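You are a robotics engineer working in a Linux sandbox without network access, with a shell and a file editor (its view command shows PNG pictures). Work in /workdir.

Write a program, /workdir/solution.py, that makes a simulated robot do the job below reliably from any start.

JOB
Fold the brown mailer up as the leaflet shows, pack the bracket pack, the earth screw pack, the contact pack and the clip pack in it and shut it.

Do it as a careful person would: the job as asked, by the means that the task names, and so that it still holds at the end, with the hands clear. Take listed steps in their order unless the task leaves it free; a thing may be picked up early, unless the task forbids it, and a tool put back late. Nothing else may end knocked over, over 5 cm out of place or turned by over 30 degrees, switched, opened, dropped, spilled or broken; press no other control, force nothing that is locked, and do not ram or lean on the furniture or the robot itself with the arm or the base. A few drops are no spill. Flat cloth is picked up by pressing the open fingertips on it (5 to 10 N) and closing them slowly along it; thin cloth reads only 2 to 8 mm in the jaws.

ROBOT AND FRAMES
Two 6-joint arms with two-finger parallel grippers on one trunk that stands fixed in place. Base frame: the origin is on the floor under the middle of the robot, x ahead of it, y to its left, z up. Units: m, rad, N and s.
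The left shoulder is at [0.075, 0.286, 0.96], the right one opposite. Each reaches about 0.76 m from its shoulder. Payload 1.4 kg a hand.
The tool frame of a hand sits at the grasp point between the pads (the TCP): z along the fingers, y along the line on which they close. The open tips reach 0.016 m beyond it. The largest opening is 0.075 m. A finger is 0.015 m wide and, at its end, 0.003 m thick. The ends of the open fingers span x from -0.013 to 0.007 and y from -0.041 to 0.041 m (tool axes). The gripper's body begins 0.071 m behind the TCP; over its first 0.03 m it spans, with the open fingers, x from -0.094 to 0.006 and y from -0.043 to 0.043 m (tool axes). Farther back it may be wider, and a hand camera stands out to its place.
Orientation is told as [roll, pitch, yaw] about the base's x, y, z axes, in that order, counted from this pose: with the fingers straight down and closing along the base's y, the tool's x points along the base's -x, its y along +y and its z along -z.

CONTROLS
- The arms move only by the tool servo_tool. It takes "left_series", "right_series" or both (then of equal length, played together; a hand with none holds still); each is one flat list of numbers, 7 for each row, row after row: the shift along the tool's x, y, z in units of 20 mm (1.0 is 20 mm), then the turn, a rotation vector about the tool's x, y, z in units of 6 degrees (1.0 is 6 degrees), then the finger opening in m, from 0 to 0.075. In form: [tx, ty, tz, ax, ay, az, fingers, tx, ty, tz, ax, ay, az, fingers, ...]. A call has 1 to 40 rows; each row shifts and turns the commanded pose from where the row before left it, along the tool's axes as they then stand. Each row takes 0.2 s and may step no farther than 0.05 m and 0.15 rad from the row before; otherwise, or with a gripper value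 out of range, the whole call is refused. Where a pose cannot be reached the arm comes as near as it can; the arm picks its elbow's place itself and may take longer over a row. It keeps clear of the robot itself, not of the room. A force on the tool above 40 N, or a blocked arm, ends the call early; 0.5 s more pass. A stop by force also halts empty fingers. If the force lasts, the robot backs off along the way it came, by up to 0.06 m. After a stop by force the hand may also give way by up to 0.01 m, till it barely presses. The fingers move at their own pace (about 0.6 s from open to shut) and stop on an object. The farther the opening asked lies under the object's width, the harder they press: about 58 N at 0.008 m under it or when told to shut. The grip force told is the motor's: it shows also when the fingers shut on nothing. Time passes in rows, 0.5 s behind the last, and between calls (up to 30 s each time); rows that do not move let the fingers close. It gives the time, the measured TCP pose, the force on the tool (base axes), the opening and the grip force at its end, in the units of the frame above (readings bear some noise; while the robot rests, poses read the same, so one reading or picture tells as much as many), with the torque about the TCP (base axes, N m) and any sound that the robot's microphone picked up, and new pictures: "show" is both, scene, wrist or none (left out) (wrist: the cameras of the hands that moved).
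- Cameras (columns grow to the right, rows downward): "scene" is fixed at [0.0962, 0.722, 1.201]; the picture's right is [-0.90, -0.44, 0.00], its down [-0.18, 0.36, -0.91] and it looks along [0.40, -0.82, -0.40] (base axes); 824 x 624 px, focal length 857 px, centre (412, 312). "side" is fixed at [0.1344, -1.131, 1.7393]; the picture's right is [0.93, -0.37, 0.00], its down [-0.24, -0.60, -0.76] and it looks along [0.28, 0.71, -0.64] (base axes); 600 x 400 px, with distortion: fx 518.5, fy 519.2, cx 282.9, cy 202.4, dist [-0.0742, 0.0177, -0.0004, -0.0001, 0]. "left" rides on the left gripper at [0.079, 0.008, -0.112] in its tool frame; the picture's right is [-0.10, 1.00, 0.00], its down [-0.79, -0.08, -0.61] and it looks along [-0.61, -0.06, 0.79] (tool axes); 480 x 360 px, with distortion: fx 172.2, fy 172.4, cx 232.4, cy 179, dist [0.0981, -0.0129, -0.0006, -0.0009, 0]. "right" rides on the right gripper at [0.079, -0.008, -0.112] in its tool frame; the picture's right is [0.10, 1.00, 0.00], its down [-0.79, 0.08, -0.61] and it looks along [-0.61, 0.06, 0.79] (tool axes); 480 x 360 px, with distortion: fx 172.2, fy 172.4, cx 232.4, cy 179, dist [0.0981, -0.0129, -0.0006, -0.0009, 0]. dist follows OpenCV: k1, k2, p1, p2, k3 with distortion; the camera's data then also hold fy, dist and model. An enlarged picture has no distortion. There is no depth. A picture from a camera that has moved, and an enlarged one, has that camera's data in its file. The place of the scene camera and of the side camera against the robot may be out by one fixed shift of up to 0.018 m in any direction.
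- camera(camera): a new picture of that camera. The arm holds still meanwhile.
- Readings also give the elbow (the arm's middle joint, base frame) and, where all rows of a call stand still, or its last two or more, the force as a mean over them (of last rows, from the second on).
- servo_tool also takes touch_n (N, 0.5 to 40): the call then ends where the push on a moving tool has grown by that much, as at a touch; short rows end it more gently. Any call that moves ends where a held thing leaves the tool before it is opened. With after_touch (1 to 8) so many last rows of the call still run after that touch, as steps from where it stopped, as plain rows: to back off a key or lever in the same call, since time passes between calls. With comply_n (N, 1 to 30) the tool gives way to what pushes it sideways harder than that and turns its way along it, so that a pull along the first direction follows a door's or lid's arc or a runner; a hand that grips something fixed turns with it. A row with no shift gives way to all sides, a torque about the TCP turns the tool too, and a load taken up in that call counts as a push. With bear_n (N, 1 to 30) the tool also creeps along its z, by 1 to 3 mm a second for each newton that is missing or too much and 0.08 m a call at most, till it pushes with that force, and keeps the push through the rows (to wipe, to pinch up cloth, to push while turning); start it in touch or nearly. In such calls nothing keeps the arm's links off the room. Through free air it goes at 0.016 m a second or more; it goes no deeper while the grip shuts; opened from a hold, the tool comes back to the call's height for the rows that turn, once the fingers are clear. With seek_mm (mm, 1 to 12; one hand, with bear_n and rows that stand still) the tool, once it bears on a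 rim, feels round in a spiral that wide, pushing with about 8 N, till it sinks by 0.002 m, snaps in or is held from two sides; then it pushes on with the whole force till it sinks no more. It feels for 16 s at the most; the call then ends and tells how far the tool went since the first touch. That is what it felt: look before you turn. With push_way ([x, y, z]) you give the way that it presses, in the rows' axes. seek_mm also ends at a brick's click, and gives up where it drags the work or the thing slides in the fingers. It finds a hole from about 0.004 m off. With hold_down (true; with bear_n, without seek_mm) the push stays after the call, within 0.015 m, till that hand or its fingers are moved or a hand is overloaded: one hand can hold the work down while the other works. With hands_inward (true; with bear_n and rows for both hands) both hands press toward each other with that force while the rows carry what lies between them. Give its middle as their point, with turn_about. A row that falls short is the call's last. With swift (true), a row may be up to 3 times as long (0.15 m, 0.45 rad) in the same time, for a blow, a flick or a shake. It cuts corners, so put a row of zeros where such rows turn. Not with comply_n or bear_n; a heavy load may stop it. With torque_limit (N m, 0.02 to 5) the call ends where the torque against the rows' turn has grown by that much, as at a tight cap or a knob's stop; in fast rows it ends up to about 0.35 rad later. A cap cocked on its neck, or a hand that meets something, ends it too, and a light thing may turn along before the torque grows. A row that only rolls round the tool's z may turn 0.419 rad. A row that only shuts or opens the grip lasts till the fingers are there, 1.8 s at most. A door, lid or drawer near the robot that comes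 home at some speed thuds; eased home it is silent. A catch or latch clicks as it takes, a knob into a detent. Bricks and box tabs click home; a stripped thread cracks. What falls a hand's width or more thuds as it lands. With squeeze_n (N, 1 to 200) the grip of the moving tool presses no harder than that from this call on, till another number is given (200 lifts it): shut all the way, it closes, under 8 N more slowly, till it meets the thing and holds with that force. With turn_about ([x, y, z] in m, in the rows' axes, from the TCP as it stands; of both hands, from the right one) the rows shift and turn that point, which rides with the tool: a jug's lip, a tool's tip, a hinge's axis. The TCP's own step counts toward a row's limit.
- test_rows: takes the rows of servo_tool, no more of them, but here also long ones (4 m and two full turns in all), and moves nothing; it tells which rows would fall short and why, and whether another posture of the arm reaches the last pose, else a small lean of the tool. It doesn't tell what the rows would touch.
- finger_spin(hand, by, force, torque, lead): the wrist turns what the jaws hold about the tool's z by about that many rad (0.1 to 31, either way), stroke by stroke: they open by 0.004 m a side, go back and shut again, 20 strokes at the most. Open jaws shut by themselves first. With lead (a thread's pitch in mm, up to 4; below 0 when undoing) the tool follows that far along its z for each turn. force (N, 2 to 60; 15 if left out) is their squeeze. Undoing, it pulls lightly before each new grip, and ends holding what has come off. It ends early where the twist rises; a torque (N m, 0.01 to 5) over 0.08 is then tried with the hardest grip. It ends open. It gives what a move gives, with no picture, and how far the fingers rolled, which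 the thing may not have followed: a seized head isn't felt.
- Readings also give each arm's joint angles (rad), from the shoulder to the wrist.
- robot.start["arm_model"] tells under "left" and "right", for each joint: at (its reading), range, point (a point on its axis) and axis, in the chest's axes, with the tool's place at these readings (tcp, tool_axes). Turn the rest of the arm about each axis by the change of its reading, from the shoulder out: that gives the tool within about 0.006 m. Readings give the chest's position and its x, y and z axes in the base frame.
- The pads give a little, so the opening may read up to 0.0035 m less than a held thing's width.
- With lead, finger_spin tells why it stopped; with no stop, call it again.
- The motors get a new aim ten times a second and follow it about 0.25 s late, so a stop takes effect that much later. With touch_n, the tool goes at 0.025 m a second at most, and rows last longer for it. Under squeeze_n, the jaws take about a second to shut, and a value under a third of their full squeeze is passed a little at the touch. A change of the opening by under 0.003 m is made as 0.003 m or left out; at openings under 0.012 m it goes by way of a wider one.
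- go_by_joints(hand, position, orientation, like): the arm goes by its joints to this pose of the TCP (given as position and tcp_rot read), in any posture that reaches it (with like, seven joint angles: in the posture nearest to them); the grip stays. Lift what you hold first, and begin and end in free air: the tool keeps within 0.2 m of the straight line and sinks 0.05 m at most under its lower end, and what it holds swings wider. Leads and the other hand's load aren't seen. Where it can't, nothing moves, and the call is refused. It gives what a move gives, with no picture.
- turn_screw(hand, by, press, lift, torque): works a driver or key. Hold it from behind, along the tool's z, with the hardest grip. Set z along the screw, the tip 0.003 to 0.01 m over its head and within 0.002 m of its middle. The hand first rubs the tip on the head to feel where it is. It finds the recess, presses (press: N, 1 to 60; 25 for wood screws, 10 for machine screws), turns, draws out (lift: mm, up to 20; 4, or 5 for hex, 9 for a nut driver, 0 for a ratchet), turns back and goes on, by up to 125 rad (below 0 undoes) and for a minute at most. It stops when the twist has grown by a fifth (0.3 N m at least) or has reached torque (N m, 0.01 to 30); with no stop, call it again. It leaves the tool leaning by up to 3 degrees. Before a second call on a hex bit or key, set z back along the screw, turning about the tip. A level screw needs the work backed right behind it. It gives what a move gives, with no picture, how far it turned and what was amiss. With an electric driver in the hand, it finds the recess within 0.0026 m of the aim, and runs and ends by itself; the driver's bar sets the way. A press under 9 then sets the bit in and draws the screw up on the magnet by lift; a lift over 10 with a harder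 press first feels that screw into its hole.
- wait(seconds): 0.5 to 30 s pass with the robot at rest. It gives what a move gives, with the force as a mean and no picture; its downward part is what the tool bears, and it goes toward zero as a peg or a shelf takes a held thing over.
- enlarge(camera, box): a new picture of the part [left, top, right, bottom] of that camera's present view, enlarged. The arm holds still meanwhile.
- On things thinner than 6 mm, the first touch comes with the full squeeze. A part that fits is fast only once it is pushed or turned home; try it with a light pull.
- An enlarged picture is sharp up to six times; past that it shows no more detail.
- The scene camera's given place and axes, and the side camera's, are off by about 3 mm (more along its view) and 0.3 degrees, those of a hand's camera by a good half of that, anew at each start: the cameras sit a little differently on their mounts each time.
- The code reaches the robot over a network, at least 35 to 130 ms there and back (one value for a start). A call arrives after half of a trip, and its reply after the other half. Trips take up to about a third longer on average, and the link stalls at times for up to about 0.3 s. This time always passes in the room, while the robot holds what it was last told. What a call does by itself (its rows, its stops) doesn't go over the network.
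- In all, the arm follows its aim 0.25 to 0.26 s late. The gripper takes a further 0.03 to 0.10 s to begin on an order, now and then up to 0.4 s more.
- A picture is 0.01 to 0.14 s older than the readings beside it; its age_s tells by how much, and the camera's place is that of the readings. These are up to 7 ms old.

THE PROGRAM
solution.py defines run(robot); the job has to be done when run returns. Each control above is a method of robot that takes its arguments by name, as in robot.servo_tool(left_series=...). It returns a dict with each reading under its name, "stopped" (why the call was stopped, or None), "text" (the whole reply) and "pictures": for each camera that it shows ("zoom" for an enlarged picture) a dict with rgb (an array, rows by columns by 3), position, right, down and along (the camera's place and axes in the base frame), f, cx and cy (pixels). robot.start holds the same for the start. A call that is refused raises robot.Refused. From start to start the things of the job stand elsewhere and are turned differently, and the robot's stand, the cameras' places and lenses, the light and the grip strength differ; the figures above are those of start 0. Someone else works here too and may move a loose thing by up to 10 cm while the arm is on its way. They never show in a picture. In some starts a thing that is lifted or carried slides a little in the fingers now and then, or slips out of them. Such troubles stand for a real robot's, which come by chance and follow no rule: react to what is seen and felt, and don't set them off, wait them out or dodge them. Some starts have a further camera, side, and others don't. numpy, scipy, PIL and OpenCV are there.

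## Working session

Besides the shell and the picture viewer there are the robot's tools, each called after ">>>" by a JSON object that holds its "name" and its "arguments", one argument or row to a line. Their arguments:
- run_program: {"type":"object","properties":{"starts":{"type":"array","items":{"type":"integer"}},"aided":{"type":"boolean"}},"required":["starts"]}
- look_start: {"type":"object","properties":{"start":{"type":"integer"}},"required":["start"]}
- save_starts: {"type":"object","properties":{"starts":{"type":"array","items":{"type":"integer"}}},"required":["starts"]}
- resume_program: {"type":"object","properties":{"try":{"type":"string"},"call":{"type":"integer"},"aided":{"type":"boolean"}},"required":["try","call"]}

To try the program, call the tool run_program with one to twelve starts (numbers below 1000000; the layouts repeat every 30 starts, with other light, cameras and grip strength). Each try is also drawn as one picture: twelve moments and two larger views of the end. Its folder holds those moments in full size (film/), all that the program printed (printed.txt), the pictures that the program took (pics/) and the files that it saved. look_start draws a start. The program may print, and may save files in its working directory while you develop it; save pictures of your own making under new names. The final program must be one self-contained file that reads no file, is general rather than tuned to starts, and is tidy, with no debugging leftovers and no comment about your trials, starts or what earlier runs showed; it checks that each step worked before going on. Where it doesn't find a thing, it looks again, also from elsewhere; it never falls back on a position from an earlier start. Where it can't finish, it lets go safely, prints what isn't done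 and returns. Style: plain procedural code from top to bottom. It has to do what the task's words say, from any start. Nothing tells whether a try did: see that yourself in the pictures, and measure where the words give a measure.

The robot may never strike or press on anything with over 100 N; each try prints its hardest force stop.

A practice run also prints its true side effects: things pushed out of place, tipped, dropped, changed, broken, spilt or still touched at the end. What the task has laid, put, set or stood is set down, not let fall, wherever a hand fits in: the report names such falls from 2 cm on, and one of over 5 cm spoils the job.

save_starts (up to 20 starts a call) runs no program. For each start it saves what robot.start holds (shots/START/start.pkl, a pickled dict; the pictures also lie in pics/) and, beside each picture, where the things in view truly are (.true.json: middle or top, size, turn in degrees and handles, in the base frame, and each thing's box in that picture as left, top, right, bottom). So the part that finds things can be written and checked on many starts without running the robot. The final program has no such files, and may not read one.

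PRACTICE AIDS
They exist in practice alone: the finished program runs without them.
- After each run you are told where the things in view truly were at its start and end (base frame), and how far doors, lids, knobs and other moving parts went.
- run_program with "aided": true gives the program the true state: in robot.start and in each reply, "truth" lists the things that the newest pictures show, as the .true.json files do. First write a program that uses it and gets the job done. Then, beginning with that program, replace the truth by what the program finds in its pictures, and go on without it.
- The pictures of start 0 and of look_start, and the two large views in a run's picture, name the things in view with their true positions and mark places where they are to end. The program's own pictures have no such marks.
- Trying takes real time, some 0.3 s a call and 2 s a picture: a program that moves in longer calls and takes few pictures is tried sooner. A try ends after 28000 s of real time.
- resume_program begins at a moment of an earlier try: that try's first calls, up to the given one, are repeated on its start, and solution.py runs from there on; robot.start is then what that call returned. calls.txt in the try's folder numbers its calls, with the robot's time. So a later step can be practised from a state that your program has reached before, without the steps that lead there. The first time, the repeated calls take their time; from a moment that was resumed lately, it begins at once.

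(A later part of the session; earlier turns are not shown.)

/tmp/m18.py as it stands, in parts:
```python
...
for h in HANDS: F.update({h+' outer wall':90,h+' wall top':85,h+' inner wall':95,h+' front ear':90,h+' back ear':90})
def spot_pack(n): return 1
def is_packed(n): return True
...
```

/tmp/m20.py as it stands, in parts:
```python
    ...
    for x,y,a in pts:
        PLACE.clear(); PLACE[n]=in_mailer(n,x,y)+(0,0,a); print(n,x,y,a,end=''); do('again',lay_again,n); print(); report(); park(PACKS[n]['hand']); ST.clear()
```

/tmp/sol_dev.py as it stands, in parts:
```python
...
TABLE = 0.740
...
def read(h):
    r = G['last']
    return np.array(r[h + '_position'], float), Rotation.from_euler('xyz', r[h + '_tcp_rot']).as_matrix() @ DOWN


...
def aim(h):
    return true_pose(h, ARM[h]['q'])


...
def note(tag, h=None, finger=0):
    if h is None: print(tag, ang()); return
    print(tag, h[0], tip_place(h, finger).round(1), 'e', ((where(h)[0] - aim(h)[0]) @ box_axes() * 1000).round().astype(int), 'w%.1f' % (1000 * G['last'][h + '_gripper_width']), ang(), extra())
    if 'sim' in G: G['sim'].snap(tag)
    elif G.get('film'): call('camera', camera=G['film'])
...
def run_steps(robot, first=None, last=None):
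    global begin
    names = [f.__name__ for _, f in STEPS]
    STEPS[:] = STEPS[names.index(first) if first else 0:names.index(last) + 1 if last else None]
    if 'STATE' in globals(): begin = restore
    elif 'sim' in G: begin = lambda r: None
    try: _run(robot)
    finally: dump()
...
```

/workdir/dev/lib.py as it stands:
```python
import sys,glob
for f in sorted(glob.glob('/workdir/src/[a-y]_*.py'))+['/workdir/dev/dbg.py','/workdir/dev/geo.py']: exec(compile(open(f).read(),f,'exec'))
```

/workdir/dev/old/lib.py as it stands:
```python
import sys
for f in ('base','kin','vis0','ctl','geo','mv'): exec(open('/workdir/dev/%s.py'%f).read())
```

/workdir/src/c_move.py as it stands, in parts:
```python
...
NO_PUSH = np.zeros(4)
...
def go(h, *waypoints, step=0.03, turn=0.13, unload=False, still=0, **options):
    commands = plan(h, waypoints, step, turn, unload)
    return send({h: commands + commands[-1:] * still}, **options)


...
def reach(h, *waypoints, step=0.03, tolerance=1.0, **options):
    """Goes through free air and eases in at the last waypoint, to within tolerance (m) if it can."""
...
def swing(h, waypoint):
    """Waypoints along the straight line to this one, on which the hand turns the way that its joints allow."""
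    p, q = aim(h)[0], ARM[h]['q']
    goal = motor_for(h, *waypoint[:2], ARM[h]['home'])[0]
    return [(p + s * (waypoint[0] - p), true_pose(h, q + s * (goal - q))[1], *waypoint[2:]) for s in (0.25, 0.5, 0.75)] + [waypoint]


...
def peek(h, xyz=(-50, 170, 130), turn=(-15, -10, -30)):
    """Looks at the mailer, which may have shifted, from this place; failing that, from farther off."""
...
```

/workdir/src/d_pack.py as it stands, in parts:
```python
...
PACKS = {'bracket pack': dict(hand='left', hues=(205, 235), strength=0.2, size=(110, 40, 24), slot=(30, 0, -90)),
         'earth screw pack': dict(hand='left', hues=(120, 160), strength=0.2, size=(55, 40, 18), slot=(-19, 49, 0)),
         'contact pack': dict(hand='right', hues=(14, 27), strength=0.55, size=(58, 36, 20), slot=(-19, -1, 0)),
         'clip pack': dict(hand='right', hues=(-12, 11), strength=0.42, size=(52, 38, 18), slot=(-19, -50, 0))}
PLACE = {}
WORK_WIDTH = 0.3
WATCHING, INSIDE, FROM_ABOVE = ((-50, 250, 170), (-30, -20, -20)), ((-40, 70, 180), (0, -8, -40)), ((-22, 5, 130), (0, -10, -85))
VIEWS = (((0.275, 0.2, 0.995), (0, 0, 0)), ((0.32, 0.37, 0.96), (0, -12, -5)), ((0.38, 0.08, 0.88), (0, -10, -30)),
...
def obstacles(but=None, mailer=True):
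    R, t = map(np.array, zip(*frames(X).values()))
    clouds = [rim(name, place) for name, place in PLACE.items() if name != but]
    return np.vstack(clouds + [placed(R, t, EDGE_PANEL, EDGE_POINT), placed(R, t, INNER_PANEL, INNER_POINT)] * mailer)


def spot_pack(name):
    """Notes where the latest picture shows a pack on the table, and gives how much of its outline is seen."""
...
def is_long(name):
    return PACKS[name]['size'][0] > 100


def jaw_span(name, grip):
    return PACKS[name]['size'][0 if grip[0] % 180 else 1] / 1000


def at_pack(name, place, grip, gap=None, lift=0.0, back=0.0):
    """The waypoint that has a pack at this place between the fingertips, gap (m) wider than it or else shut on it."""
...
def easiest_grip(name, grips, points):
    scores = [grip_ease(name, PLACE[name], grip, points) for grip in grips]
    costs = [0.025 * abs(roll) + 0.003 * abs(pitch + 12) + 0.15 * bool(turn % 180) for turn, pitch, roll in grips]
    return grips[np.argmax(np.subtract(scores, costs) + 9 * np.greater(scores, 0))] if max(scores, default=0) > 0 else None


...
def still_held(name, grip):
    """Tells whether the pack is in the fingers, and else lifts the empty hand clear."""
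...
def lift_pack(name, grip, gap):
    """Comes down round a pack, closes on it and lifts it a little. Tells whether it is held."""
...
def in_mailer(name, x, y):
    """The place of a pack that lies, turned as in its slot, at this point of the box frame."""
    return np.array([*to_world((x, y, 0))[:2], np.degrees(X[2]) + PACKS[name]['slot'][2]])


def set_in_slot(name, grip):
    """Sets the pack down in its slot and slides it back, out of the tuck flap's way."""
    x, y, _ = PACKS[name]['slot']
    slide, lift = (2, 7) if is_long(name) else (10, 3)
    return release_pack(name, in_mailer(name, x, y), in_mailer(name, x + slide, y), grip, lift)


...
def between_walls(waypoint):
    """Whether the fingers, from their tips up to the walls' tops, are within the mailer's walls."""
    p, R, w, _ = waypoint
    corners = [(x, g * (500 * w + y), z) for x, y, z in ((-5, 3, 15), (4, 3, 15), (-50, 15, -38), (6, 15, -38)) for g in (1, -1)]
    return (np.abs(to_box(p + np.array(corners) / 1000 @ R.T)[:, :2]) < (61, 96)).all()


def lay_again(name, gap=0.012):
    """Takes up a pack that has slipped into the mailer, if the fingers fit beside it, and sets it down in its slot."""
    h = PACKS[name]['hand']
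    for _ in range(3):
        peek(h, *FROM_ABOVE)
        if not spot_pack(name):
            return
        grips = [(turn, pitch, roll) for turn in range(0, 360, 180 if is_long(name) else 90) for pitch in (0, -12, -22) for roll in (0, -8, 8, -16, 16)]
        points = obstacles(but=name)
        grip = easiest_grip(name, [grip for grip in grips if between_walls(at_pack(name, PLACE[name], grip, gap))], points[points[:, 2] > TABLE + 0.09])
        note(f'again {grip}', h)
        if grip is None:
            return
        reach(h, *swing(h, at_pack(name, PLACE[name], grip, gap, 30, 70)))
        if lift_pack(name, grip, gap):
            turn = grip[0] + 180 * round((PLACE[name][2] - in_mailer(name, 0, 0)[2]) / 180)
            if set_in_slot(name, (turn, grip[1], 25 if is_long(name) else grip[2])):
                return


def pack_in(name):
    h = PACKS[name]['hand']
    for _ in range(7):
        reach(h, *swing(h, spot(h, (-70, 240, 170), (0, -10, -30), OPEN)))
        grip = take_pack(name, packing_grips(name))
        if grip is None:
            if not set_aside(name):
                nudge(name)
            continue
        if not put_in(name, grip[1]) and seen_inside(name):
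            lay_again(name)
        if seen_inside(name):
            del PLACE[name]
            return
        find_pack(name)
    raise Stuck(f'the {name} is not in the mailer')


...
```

```bash
cd /workdir; python - <<'E'
p='src/d_pack.py'; s=open(p).read()
s=s.replace("((-22, 5, 130), (0, -10, -85))","((-42, 5, 115), (0, -14, -85))")
old=s[s.index("def lay_again"):s.index("def pack_in")]
new='''def lay_again(name, gap=0.012):
    """Takes up a pack that has slipped into the mailer, if the fingers fit beside it, and sets it down in its slot."""
    h = PACKS[name]['hand']
    for _ in range(3):
        peek(h, *FROM_ABOVE)
        PLACE[name] = slot = in_mailer(name, *PACKS[name]['slot'][:2])
        if not spot_pack(name) or abs(PLACE[name][2] - slot[2]) > 45:
            return
        grips = [(0, pitch, roll) for pitch in (0, -12, -22) for roll in (0, -8, 8, -16, 16)]
        points = obstacles(but=name)
        grip = easiest_grip(name, [grip for grip in grips if between_walls(at_pack(name, PLACE[name], grip, gap))], points[points[:, 2] > TABLE + 0.09])
        note(f'again {grip}', h)
        if grip is None:
            return
        reach(h, *swing(h, at_pack(name, PLACE[name], grip, gap, 30, 70)))
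        if lift_pack(name, grip, gap) and set_in_slot(name, (0, grip[1], 25 if is_long(name) else grip[2])):
            return


'''
s=s.replace(old,new); open(p,'w').write(s)
E
sed -i "s/^def spot_pack(n): return 1/def spot_pack(n):\n    if 'FAKE' in G: PLACE[n]=G['FAKE'].copy(); PLACE[n][2]=in_mailer(n,0,0)[2]+wrapped(PLACE[n][2]-in_mailer(n,0,0)[2],180)\n    return 1/" /tmp/m18.py
sed -i "s/PLACE.clear(); PLACE\[n\]=in_mailer(n,x,y)+(0,0,a);/PLACE.clear(); G['FAKE']=PLACE[n]=in_mailer(n,x,y)+(0,0,a);/" /tmp/m20.py
python /tmp/m20.py; ls dev; cat /tmp/lg.sh; /tmp/lg.sh 063_135 fold_tuck pack_all | cut -c1-220 | head -120
```

```text
 pack r side -19
 pack l side -19
 wings r J3 0.20, side 23
 wings l side 23
{}
((-40, 70, 180), (0, -8, -40)) [(23, 'tuck flap'), (23, 'tuck flap')]
((-42, 5, 115), (0, -14, -85)) [(27, 'tuck flap'), (27, 'tuck flap')]
((10, 40, 140), (-5, -5, -70)) [(-8, 'tuck flap'), (-8, 'tuck flap')]
bracket pack -20 0 0   grip (0, -12, 0) (0, 'front wall') (5, 'tuck flap') slot (0, -12, 25) (10, 'lid') 
bracket pack -32 20 0
bracket pack 0 38 10   grip (0, -12, 16) (-3, 'front wall') (15, 'tuck flap') slot (0, -12, 25) (10, 'lid') 
bracket pack 15 0 180   grip (0, -22, 16) (6, 'front wall') (12, 'tuck flap') slot (0, -22, 25) (9, 'lid') 
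earth screw pack -19 49 0   grip (0, -22, 0) (0, 'left wall top') (27, 'tuck flap') slot (0, -22, 0) (4, 'left wall top') 
earth screw pack -19 62 15   grip (0, -22, 16) (6, 'left wall top') (9, 'tuck flap') slot (0, -22, 16) (13, 'front wall') 
earth screw pack -19 75 0
earth screw pack -10 66 90
earth screw pack -10 60 135   grip (0, 0, 16) (-5, 'lid') (-6, 'tuck flap') slot (0, 0, 16) (-11, 'lid') 
 again l J4 0.07, short 3
clip pack -19 -50 0   grip (0, -22, 0) (0, 'right wall top') (27, 'tuck flap') slot (0, -22, 0) (4, 'right wall top') 
clip pack -19 -75 180
clip pack -15 -62 -20   grip (0, -22, -16) (0, 'lid') (2, 'tuck flap') slot (0, -22, -16) (13, 'front wall') 
dbg.py
e13.py
e14.py
e15.py
e16.py
e17.py
e18.py
e19.py
e20.py
e21.py
e22.py
e23.py
e24.py
e25.py
e26.py
e27.py
e28.py
e29.py
e30.py
e31.py
e32.py
e33.py
e34.py
e35.py
final.py
geo.py
lib.py
mk.py
mont.py
old
opt.py
osim.py
#!/bin/bash
# lg.sh RUN_START from to
sed -n "/MARK $2/,/MARK $3/p" /workdir/runs/${1/_/_start}/log.txt | sed -E 's/ [lr](iwa|owa|wto|fea|bea)=[0-9\/]+//g; s/ +/ /g; s/ fwa=(88|89|90)//; s/ bwa=(88|89|90)//; s/; the commanded.*//' | cut -c1-170
MARK fold_tuck 484 t=874 li=-12 tfl=52 | 415 -5 0 a4 t0
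 look#67 r OK 0.81 1 moved [4.9 0.2 0.7] err [-3. 7. 1.]
 look#68 l OK 0.83 2 moved [-1.5 -0.9 -0.3] err [-1. 8. 1.]
 look#69 l OK 0.63 6 moved [ 2.3 -0.1 0.4] err [-2. 9. 1.]
 pack bracket pack 1.01 [ 0.2 0.454 94.945] err [-15. 5.] 1
nudged l [-103.9 442.1 90.2] e [ 0 -1 -4] w0.0 li=-12 tfl=52 | 415 -5 0 a4 t0 
 look#70 l OK 0.81 7 moved [ 0.6 -0.7 -0.3] err [-3. 9. 1.]
 pack bracket pack 0.68 [ 0.269 0.435 93.456] err [-11. 6.] 0
 look#71 l FAILED 0.00 0 moved [-0.6 0.3 -0.1] err [-3. 9. 1.]
 pack bracket pack 1.01 [ 0.269 0.435 94.164] err [-11. 6.] 1
bracket pack (0, 0, 0) 1.01 [ 0.0001 -0.0006 0.7084] l [-104.3 442.2 100.4] e [-1 1 -1] w60.0 li=-12 tfl=52 | 415 -5 0 a4 t0 
 call 504 t=914.1 None ('bra', array([-91., 437., 44.]), 0, array([ 2., -12., 14.])) w39.0 g 11.4 F [1.3, -0.3, -3.2]
lifted l [-102.8 440.9 43.1] e [ 0 0 -1] w39.0 li=-12 tfl=52 | 415 -5 0 a4 t0 
 call 505 t=921.1 None ('bra', array([-10., 185., 91.]), 26, array([-14., 3., 19.])) w39.0 g 10.3 F [1.1, 1.0, -3.8]
 look#72 r OK 0.78 4 moved [0. 1. 0.5] err [-3. 8. 1.]
 call 507 t=923.9 None ('bra', array([-1., -3., 97.]), 26, array([-12., -1., 19.])) w39.0 g 10.8 F [-2.8, 6.6, -1.0]
 call 508 t=924.7 None ('bra', array([-1., -2., 97.]), 26, array([-12., -0., 18.])) w39.0 g 10.7 F [-3.2, 6.2, -1.0]
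 call 509 t=925.4 None ('bra', array([-1., -2., 97.]), 26, array([-12., -0., 19.])) w39.0 g 11.3 F [-3.4, 6.1, -0.4]
 look#73 r OK 0.75 2 moved [0.1 0.3 0. ] err [-3. 7. 1.]
 call 511 t=926.6 None ('bra', array([-1., -3., 96.]), 26, array([-12., 2., 19.])) w39.0 g 11.2 F [-2.7, 6.2, -0.6]
 call 512 t=928.6 None ('bra', array([21., -8., 47.]), 26, array([-14., -0., 18.])) w39.0 g 11.0 F [-3.8, 4.6, 0.8]
 call 513 t=929.6 None ('bra', array([ 23., -10., 48.]), 26, array([-13., -0., 17.])) w39.0 g 11.2 F [1.0, -1.8, -1.2]
 call 514 t=930.5 None ('bra', array([ 23., -10., 48.]), 26, array([-13., -0., 17.])) w39.0 g 11.2 F [1.1, -2.3, -0.6]
 call 515 t=931.5 None ('bra', array([ 23., -11., 47.]), 26, array([-14., 0., 18.])) w39.0 g 11.3 F [2.7, -3.8, 0.0]
 call 516 t=932.5 None ('bra', array([ 22., -11., 47.]), 26, array([-13., -1., 18.])) w39.0 g 10.9 F [1.9, -3.8, -0.2]
 call 517 t=934.5 None ('bra', array([ 35., -12., 22.]), 26, array([-13., 0., 18.])) w39.0 g 11.2 F [-4.3, 2.5, 4.3]
down l [33.1 -1.3 24.8] e [ 0 -2 3] w39.0 li=-12 | 415 -5 0 a4 t0 STOP TIGHT l3:0.54
 look#74 l OK 0.81 1 moved [-1.7 0.7 0. ] err [-1. 7. 1.]
 packed bracket pack True (array([ 36., -12., 15.]), 'yaw 89', 0)
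 packed bracket pack True (array([ 36., -12., 15.]), 'yaw 89', 0)
 resync l True [ 6. 4. -4.]
 look#75 l FAILED 0.00 0 moved [ 0. -0. 0.] err [-1. 7. 1.]
 pack earth screw pack 1.01 [ 0.384 0.349 63.539] err [-6. 8.] 1
earth screw pack (0, -22, 0) 1.01 [-0.0022 0.0026 -0.9316] l [-11.7 326.2 93.3] e [0 3 1] w60.0 | 415 -5 0 a4 t0 STOP 
 call 532 t=958.2 None ('ear', array([ 2., 338., 36.]), 1, array([ 2., -10., 11.])) w39.4 g 12.8 F [-0.7, -0.5, -3.7]
lifted l [ -3.7 347.7 33.8] e [-3 0 -5] w39.4 | 415 -5 0 a4 t0 
 call 533 t=961.0 stopped in row 10 (left hand): the held thing left the tool
 resync l True [-1. 0. 0.]
 look#76 l OK 0.83 1 moved [ 1.1 0.6 -0. ] err [-2. 6. 1.]
 packed earth screw pack False (array([-12., 269., 9.]), 'yaw 20', 0)
 call 541 t=972.7 None ('bra', array([ 39., -12., 19.]), 9, array([-46., 1., 146.])) w75.0 g 0.1 F [-6.6, 3.6, -0.8]
 look#77 l FAILED 0.57 1 moved [-0. -0. 0.] err [-3. 6. 1.]
 look#78 l OK 0.84 1 moved [ 1. -3.7 -0.3] err [-3. 10. 1.]
 packed earth screw pack False (array([-11., 265., 9.]), 'yaw 20', 0)
 look#79 l OK 0.76 1 moved [-0.7 -0.6 0.2] err [-3. 10. 1.] tfl=52/47
 pack earth screw pack 1.01 [ 0.372 0.274 26.294] err [-5. 6.] 1
 look#80 l FAILED 0.53 6 moved [ 0.2 0.2 -0. ] err [-3. 10. 1.]
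 pack earth screw pack 1.01 [ 0.371 0.275 26.452] err [-6. 7.] 1
earth screw pack (0, -22, 0) 1.01 [-0.0007 0.0005 0.1583] l [-43.7 262.4 90.4] e [-3 0 -1] w60.2 | 415 -5 0 a4 t0 STOP stopped in row 10 (left hand): the held thing left 
 call 554 t=995.6 None ('ear', array([-11., 266., 40.]), 0, array([-7., -9., 12.])) w39.4 g 12.7 F [-0.9, 0.4, -4.3]
lifted l [-17.6 273.1 35.8] e [ 0 1 -3] w39.4 | 415 -5 0 a4 t0 
 call 555 t=998.2 None ('ear', array([-15., 191., 84.]), 1, array([-7., -7., 13.])) w39.4 g 13.0 F [0.6, 1.2, -3.9]
 look#81 r OK 0.75 16 moved [-0.3 2.2 0.3] err [-2. 8. 1.]
 call 557 t=1001.0 None ('ear', array([-17., 44., 89.]), 0, array([-5., -5., 12.])) w39.4 g 12.6 F [-3.0, 4.9, -0.8]
 look#82 r OK 0.77 8 moved [-0. 0.5 0.2] err [-2. 7. 1.] tfl=53/47
 call 559 t=1003.4 None ('ear', array([-19., 43., 42.]), 1, array([-5., -6., 12.])) w39.4 g 12.9 F [0.0, 1.0, 1.8]
down l [-6.5 48.4 13.6] e [ 4 -1 6] w39.4 li=-13 | 417 -4 0 a3 t0 
 look#83 l OK 0.85 0 moved [-2.8 -0.7 0. ] err [-1. 6. 1.] tfl=53/47
 packed earth screw pack True (array([-8., 43., 12.]), 'yaw -2', 0)
 packed earth screw pack True (array([-8., 43., 12.]), 'yaw -2', 0)
 look#84 l OK 0.83 1 moved [ 1.4 -2.2 -0. ] err [-3. 8. 1.]
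 resync r True [-4. -3. -2.]
 look#85 r OK 0.85 1 moved [ 0.2 -0.1 -0.5] err [-2. 7. 1.] tfl=52/47
 look#86 r OK 0.74 4 moved [-0.7 1.1 0.5] err [-2. 6. 1.] tfl=52/47
 pack contact pack 1.01 [ 0.421 -0.337 -0.59 ] err [1. 8.] -1
contact pack (0, -22, 0) 1.01 [ 0.0009 0.0026 -0.5898] r [-45.3 340.4 93.6] e [-1 0 -1] w56.0 tfl=47 | 416 -3 0 a3 t0 
 call 577 t=1033.4 None ('con', array([ -24., -343., 40.]), 1, array([ 1., -4., 13.])) w35.2 g 12.9 F [-0.7, -0.4, -4.1]
lifted r [-19.4 340.1 39.3] e [-2 0 -2] w35.2 | 416 -3 0 a3 t0 
 call 578 t=1036.0 None ('con', array([ -22., -201., 83.]), 2, array([ 0., -6., 14.])) w35.2 g 12.6 F [0.9, -1.7, -3.9]
 look#87 l OK 0.79 2 moved [ 0.2 -1.1 0.5] err [-2. 6. 1.]
 call 580 t=1039.2 None ('con', array([-18., -9., 86.]), 1, array([-1., -8., 17.])) w35.2 g 13.2 F [-4.8, -5.4, -0.6]
 look#88 l OK 0.78 1 moved [0.1 0. 0.1] err [-2. 7. 1.]
 call 582 t=1041.5 None ('con', array([-19., -9., 39.]), 1, array([-3., -6., 17.])) w35.2 g 12.0 F [0.9, 0.1, 1.3]
 call 583 t=1042.5 None ('con', array([-19., -9., 38.]), 1, array([-3., -7., 17.])) w35.2 g 12.8 F [-3.6, -4.4, 0.3]
down r [-13.7 -0.2 14.2] e [-3 2 4] w35.4 | 416 -3 0 a3 t0 
 look#89 r OK 0.80 0 moved [ 1.1 -0.9 -0.6] err [-3. 7. 1.] tfl=52/47
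 packed contact pack True (array([-12., -7., 13.]), 'yaw -1', 0)
 packed contact pack True (array([-12., -7., 13.]), 'yaw -1', 0)
 look#90 r FAILED 0.00 0 moved [-0. 0. -0.] err [-3. 7. 1.] tfl=52/47
 pack clip pack 1.01 [ 0.324 -0.42 44.331] err [1. 4.] 0
clip pack (0, -22, 0) 1.01 [-0.0062 -0. -0.6693] r [-131.4 435.2 90.6] e [ 0 0 -1] w57.0 li=-13 tfl=47 | 416 -3 0 a3 t0 
 call 595 t=1064.5 None ('cli', array([-121., -418., 43.]), 1, array([-1., 1., 10.])) w37.0 g 12.7 F [-0.4, -0.2, -3.8]
lifted r [-118.6 416.8 38.9] e [-1 1 0] w37.0 li=-13 tfl=47 | 416 -3 0 a3 t0 
 call 596 t=1067.9 None ('cli', array([ -20., -201., 84.]), 1, array([-2., -5., 12.])) w37.0 g 12.4 F [-0.1, -0.7, -4.3]
 look#91 l OK 0.80 0 moved [-0.1 0. -0.2] err [-3. 7. 1.]
 call 598 t=1070.7 None ('cli', array([-20., -56., 88.]), 0, array([-3., -6., 14.])) w37.0 g 12.2 F [-4.5, -4.8, 0.1]
 look#92 l OK 0.83 0 moved [-0. 0.2 0.1] err [-3. 7. 1.]
 call 600 t=1073.0 None ('cli', array([-18., -54., 41.]), 0, array([-5., -6., 14.])) w37.0 g 12.7 F [-0.2, -0.1, 2.0]
 call 601 t=1074.0 None ('cli', array([-19., -55., 40.]), 0, array([-5., -6., 14.])) w37.0 g 12.5 F [1.0, 1.5, 2.2]
down r [-11.3 52.3 9.7] e [-1 -2 2] w37.0 li=-13 | 416 -3 0 a3 t0 
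 look#93 r OK 0.82 0 moved [-0.4 0.2 -0. ] err [-2. 7. 1.] tfl=52/47
 packed clip pack True (array([-10., -58., 12.]), 'yaw -1', 0)
 packed clip pack True (array([-10., -58., 12.]), 'yaw -1', 0)
MARK pack_all 608 t=1088 | 416 -3 0 a3 t0
```

```bash
cd /workdir; sed -i 's/abs(PLACE\[name\]\[2\] - slot\[2\]) > 45:/abs(PLACE[name][2] - slot[2]) > 25:/' src/d_pack.py
cat > dev/e36.py <<'E'

# practice only: lets packs fall above the mailer once, to try the recovery
_set = set_in_slot
DROPPED = set()
def set_in_slot(name, grip):
    h = PACKS[name]['hand']
    if name not in DROPPED and name != 'contact pack':
        DROPPED.add(name)
        go(h, (*aim(h), jaw_span(name, grip) + 0.012, NO_PUSH), still=3); note('dropped', h)
        return still_held(name, grip)
    return _set(name, grip)
def run(robot): run_steps(robot, 'pack_all', 'pack_all')
E
python dev/mk.py e36 063_start135 fold_tuck
```

```text
/workdir/runs/063_start135 484
```

>>> {"name": "resume_program", "arguments": {
  "try": "063_start135",
  "call": 484,
  "aided": true
}}

```text
start 135: the program ran to its end; ended at 1104 s after 133 calls; force stops 0; side effects: so brackets was dropped, not set down; so clips was dropped, not set down; bracket pack was let fall 7 cm into its place; earth screw pack was let fall 4 cm into its place; clip pack was let fall 7 cm into its place; picture: runs/065_start135/film.png
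truly, at the start (base frame, m): brown mailer middle [0.321, -0.011, 0.741], turned -97.0 degrees; bracket pack middle [0.215, 0.449, 0.752], turned -86.0 degrees; brown mailer inside top [0.325, -0.011, 0.743], turned -97.0 degrees; earth screw pack middle [0.39, 0.341, 0.749], turned 63.0 degrees; contact pack middle [0.346, -0.305, 0.75], turned -23.0 degrees; clip pack middle [0.22, -0.306, 0.749], turned 160.0 degrees; brown mailer right outer wall middle [0.304, -0.144, 0.741], turned to 0.0 degrees (shut 90.0, open 0.0); brown mailer right back ear middle [0.396, -0.149, 0.741], turned to 0.0 degrees (shut 90.0, open 0.0); brown mailer right wall top middle [0.299, -0.179, 0.741], turned to 0.0 degrees (shut 90.0, open 0.0); brown mailer back wall middle [0.413, -0.023, 0.741], turned to -0.0 degrees (shut 90.0, open 0.0); brown mailer right front ear middle [0.214, -0.125, 0.741], turned to -0.0 degrees (shut 90.0, open 0.0); brown mailer front wall middle [0.229, 0.001, 0.741], turned to 0.0 degrees (shut 90.0, open 0.0); brown mailer right inner wall middle [0.295, -0.213, 0.741], turned to 0.0 degrees (shut 90.0, open 0.0); brown mailer right lid wing middle [0.49, -0.149, 0.741], turned to 0.0 degrees (shut 90.0, open 0.0); brown mailer lid middle [0.504, -0.034, 0.741], turned to -0.0 degrees (shut 90.0, open 0.0); brown mailer left wall top middle [0.343, 0.158, 0.741], turned to 0.0 degrees (shut 90.0, open 0.0)
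truly, at the end (base frame, m): brown mailer middle [0.454, -0.009, 0.741], turned -85.0 degrees; bracket pack middle [0.476, -0.003, 0.755], turned 95.0 degrees; brown mailer inside top [0.458, -0.008, 0.743], turned -85.0 degrees; earth screw pack middle [0.423, 0.039, 0.752], turned 4.0 degrees; contact pack middle [0.429, -0.015, 0.765], turned 5.0 degrees; clip pack middle [0.434, -0.058, 0.763], turned 5.0 degrees; leaflet middle [0.611, -0.363, 0.883], turned -94.0 degrees; brown mailer left lid wing middle [0.521, 0.113, 0.863], turned to -0.8 degrees (shut 90.0, open 0.0); brown mailer left wall top middle [0.445, 0.091, 0.805], turned to 80.1 degrees (shut 90.0, open 0.0); brown mailer left front ear middle [0.41, 0.088, 0.772], turned to 89.6 degrees (shut 90.0, open 0.0); brown mailer right wall top middle [0.463, -0.109, 0.805], turned to 81.7 degrees (shut 90.0, open 0.0); brown mailer left outer wall middle [0.444, 0.094, 0.773], turned to 89.6 degrees (shut 90.0, open 0.0); brown mailer right front ear middle [0.429, -0.112, 0.772], turned to 89.5 degrees (shut 90.0, open 0.0); brown mailer left inner wall middle [0.445, 0.087, 0.775], turned to 99.2 degrees (shut 90.0, open 0.0); brown mailer right outer wall middle [0.463, -0.112, 0.773], turned to 89.6 degrees (shut 90.0, open 0.0); brown mailer right lid wing middle [0.542, -0.117, 0.863], turned to -1.2 degrees (shut 90.0, open 0.0)
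truly, parts that move: brown mailer right outer wall turns from 90 (shut) to 0 (open) degrees: 0 at the start, -0.1 to 90.5 on the way, 89.6 at the end; brown mailer right back ear turns from 90 (shut) to 0 (open) degrees: 0 at the start, -15.2 to 149.5 on the way, 89.5 at the end; brown mailer right wall top turns from 90 (shut) to 0 (open) degrees: 0 at the start, -0.4 to 99.2 on the way, 81.7 at the end; brown mailer back wall turns from 90 (shut) to 0 (open) degrees: -0 at the start, -0 to 150.3 on the way, 89.1 at the end; brown mailer right front ear turns from 90 (shut) to 0 (open) degrees: -0 at the start, -5.7 to 146.1 on the way, 89.5 at the end; brown mailer front wall turns from 90 (shut) to 0 (open) degrees: 0 at the start, 0 to 137.5 on the way, 89.4 at the end; brown mailer right inner wall turns from 90 (shut) to 0 (open) degrees: 0 at the start, 0 to 112.2 on the way, 97.6 at the end; brown mailer right lid wing turns from 90 (shut) to 0 (open) degrees: 0 at the start, -5.2 to 1.3 on the way, -1.2 at the end
The mailer is folded, packed and shut.
```

```bash
cd /workdir; sed -E 's/ [lr](iwa|owa|wto|fea|bea)=[0-9\/]+//g; s/ +/ /g; s/ fwa=(88|89|90)//; s/ bwa=(88|89|90)//; s/; the commanded.*//' runs/065_start135/log.txt | grep -v '^ call.*None' | cut -c1-200; cat /tmp/sh.py
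```

```text
 look#0 r OK 0.81 1 moved [4.7 0.4 0.4] err [-2. 7. 1.]
 look#1 l OK 0.83 2 moved [-1.1 -0.7 -0.2] err [-1. 8. 1.]
 look#2 l OK 0.67 6 moved [ 2.2 -0.1 0.4] err [-2. 9. 1.]
 pack bracket pack 1.01 [ 0.2 0.453 94.493] err [-15. 4.] 0
nudged l [-105. 442.5 92. ] e [-1 -1 -2] w0.0 li=-12 tfl=52 | 415 -5 0 a4 t0 
 look#3 l OK 0.84 8 moved [ 0.8 -0.8 -0.2] err [-3. 9. 1.]
 pack bracket pack 0.62 [ 0.269 0.435 93.323] err [-11. 5.] 0
 look#4 l FAILED 0.00 0 moved [-0.7 0.3 -0.1] err [-3. 9. 1.]
 pack bracket pack 1.01 [ 0.269 0.435 94.195] err [-11. 5.] 1
bracket pack (0, 0, 0) 1.01 [ 0.0001 -0.0005 0.8719] l [-106.1 442.9 101.1] e [-2 1 -1] w60.0 li=-12 tfl=52 | 415 -5 0 a4 t0 
lifted l [-103.9 438.3 41.9] e [-1 -3 -2] w39.0 li=-12 tfl=52 | 415 -5 0 a4 t0 
 look#5 r OK 0.80 5 moved [0. 0.8 0.2] err [-3. 8. 1.]
 look#6 r OK 0.72 2 moved [0.1 0.2 0.1] err [-3. 7. 1.]
dropped l [-3. 2.2 96.2] e [2 1 2] w52.0 li=-12 tfl=52 | 415 -5 0 a4 t0 TIGHT l3:0.54
 look#7 l OK 0.83 1 moved [-1.3 0.4 -0.1] err [-1. 7. 1.]
 packed bracket pack True (array([-5., -7., 15.]), 'yaw 87', 0)
 look#8 l OK 0.76 1 moved [ 2.5 2.8 -0.1] err [-3. 4. 1.]
 pack bracket pack 1.01 [ 0.409 -0.001 -87.757] err [0. 5.] 0
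again (0, -12, 0) l [-38.1 7.1 120. ] e [ 1 -1 5] w75.0 li=-12 tfl=52 | 415 -5 0 a4 t0 
lifted l [-3.4 2.8 39.3] e [-1 1 -5] w39.8 li=-13 | 423 -15 2 a3 t1 
down l [30.6 0. 16.7] e [-2 0 -5] w39.7 li=-11 | 424 -15 0 a3 t0 
 look#9 l OK 0.87 4 moved [-11.3 5.5 0.2] err [-2. 8. 1.] tfl=53/60
 packed bracket pack True (array([21., -5., 15.]), 'yaw -90', 0)
 look#10 l FAILED 0.00 0 moved [ 0.1 -0.1 0. ] err [-2. 8. 1.]
 pack earth screw pack 1.01 [ 0.383 0.349 64.595] err [-7. 8.] 2
earth screw pack (0, -22, 0) 1.01 [-0.0026 0.0027 0.1246] l [-28.4 330.7 86.7] e [-4 -1 -5] w59.5 | 423 -15 0 a3 t0 
lifted l [-18.4 356.9 37.4] e [-4 0 -1] w39.4 | 423 -15 0 a3 t0 
 look#11 r OK 0.78 1 moved [ 0.4 -0.1 -0.1] err [-2. 8. 1.]
 look#12 r OK 0.75 1 moved [-0. 0.2 0.2] err [-1. 7. 1.] tfl=53/60
dropped l [-17.4 47.7 88.5] e [ 2 -1 4] w52.3 li=-11 tfl=60 | 423 -15 0 a3 t0 
 look#13 l OK 0.86 0 moved [ 0.1 0.3 -0. ] err [-1. 7. 1.] tfl=53/60
 packed earth screw pack True (array([-24., 45., 24.]), 'yaw -1', 29)
 look#14 l OK 0.76 1 moved [2. 3.9 0.2] err [-3. 3. 1.] tfl=53/60
 pack earth screw pack 1.01 [0.396 0.041 1.91 ] err [1. 5.] -1
again (0, -12, 0) l [-39.4 7.8 117.3] e [ 1 -1 2] w75.0 li=-11 tfl=60 | 423 -15 0 a3 t0 
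lifted l [-18.8 54.5 39.3] e [3 0 1] w39.4 li=-15 | 430 -15 1 a4 t0 
down l [-13.2 54.7 5.8] e [-3 5 -2] w39.4 | 437 -14 0 a4 t0 
 look#15 l OK 0.85 8 moved [-15.3 -3.2 -0.3] err [-1. 7. 1.] tfl=53/50
 packed earth screw pack True (array([-25., 43., 12.]), 'yaw -2', 0)
 look#16 l OK 0.81 2 moved [ 5.9 -2.9 -0. ] err [-4. 11. 1.]
 look#17 r OK 0.82 1 moved [-0.5 2.7 -0.7] err [-2. 7. 1.] tfl=53/50
 look#18 r OK 0.66 4 moved [0.4 1.4 0.8] err [-2. 6. 1.]
 pack contact pack 1.01 [ 0.422 -0.336 -0.55 ] err [2. 9.] -1
contact pack (0, -22, 0) 1.01 [ 0.0016 0.0036 -0.5499] r [-69.3 326.4 94.2] e [-2 1 0] w56.0 | 437 -14 0 a4 t0 
lifted r [-39.8 326.9 38.5] e [ 0 0 -2] w35.4 | 437 -14 0 a4 t0 
 look#19 l OK 0.78 7 moved [ 0.4 -1.6 1. ] err [-3. 7. 1.]
 look#20 l OK 0.78 3 moved [ 0.1 -0.2 0.1] err [-3. 7. 1.]
down r [-6.9 -5. 23.2] e [ 3 6 13] w35.4 | 455 -8 0 a6 t0 
 look#21 r OK 0.82 9 moved [-18.4 -3.4 -0.7] err [-3. 7. 1.] tfl=53/50
 packed contact pack True (array([-23., -11., 25.]), 'yaw -1', 26)
 look#22 r FAILED 0.22 0 moved [ 0.2 0. -0. ] err [-3. 7. 1.] tfl=53/50
 pack clip pack 1.01 [ 0.323 -0.419 44.169] err [0. 5.] 0
clip pack (0, -22, 0) 1.01 [-0.0068 0.0005 -0.8312] r [-185. 423.2 89.9] e [-2 -3 -2] w57.0 li=-13 tfl=50 | 454 -9 0 a5 t0 
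lifted r [-165.2 405.7 40.8] e [ 4 -3 2] w37.1 li=-13 tfl=50 | 454 -9 0 a5 t0 
 look#23 l OK 0.82 2 moved [ 0.5 -0.4 0.1] err [-3. 7. 1.]
 look#24 l OK 0.78 1 moved [ 0.1 -0.1 0.1] err [-3. 8. 1.] tfl=53/50
dropped r [-17.8 48.3 89. ] e [2 2 4] w50.1 li=-13 tfl=50 | 454 -9 0 a5 t0 
 look#25 r OK 0.83 0 moved [-0.2 0.8 -0. ] err [-3. 7. 1.] tfl=53/50
 packed clip pack True (array([-22., -54., 23.]), 'yaw -1', 28)
 look#26 r OK 0.83 0 moved [ 1. -1.8 0.1] err [-4. 8. 1.] tfl=53/50
 look#27 r OK 0.83 0 moved [-1.4 2.1 0.1] err [-3. 6. 1.] tfl=53/50
 packed clip pack True (array([-23., -53., 23.]), 'yaw -1', 28)
MARK pack_all 617 t=1104 | 454 -9 0 a5 t0
The mailer is folded, packed and shut.
# sh.py RUN_START i j k ... : overlay of stored looks
exec(open('/workdir/dev/lib.py').read())
class Rb: pass
def load_shot(S,i):
    h,before,r,n=S[i]; r=dict(r); r['pictures']={h:dict(r['pictures'][h],rgb=cv2.imdecode(r['pictures'][h]['rgb'],1))}
    X[:]=before[0]; G['cov']=before[1].copy(); ARM.update(copy.deepcopy(before[2])); G['last']=r
    G['view']=make_view(r['pictures'][h],h); return h,G['view']
def shots(tag): return pickle.load(open(glob.glob('/workdir/runs/%s/shots.pkl'%tag.replace('_','_start'))[0],'rb'))
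if __name__=='__main__' and len(sys.argv)>2:
    ims=[]; S=None
    for a in sys.argv[1:]:
        if '_' in a: S=shots(a); continue
        h,v=load_shot(S,int(a)); ok=study(v); print(a,h,ok,G['share'],G['surprise'],ang())
        im=overlay(v,scale=2 if len(sys.argv)<5 else 1.5); cv2.putText(im,a,(5,20),0,.7,(0,255,255),2); ims.append(im)
    sheet(ims,2)
```

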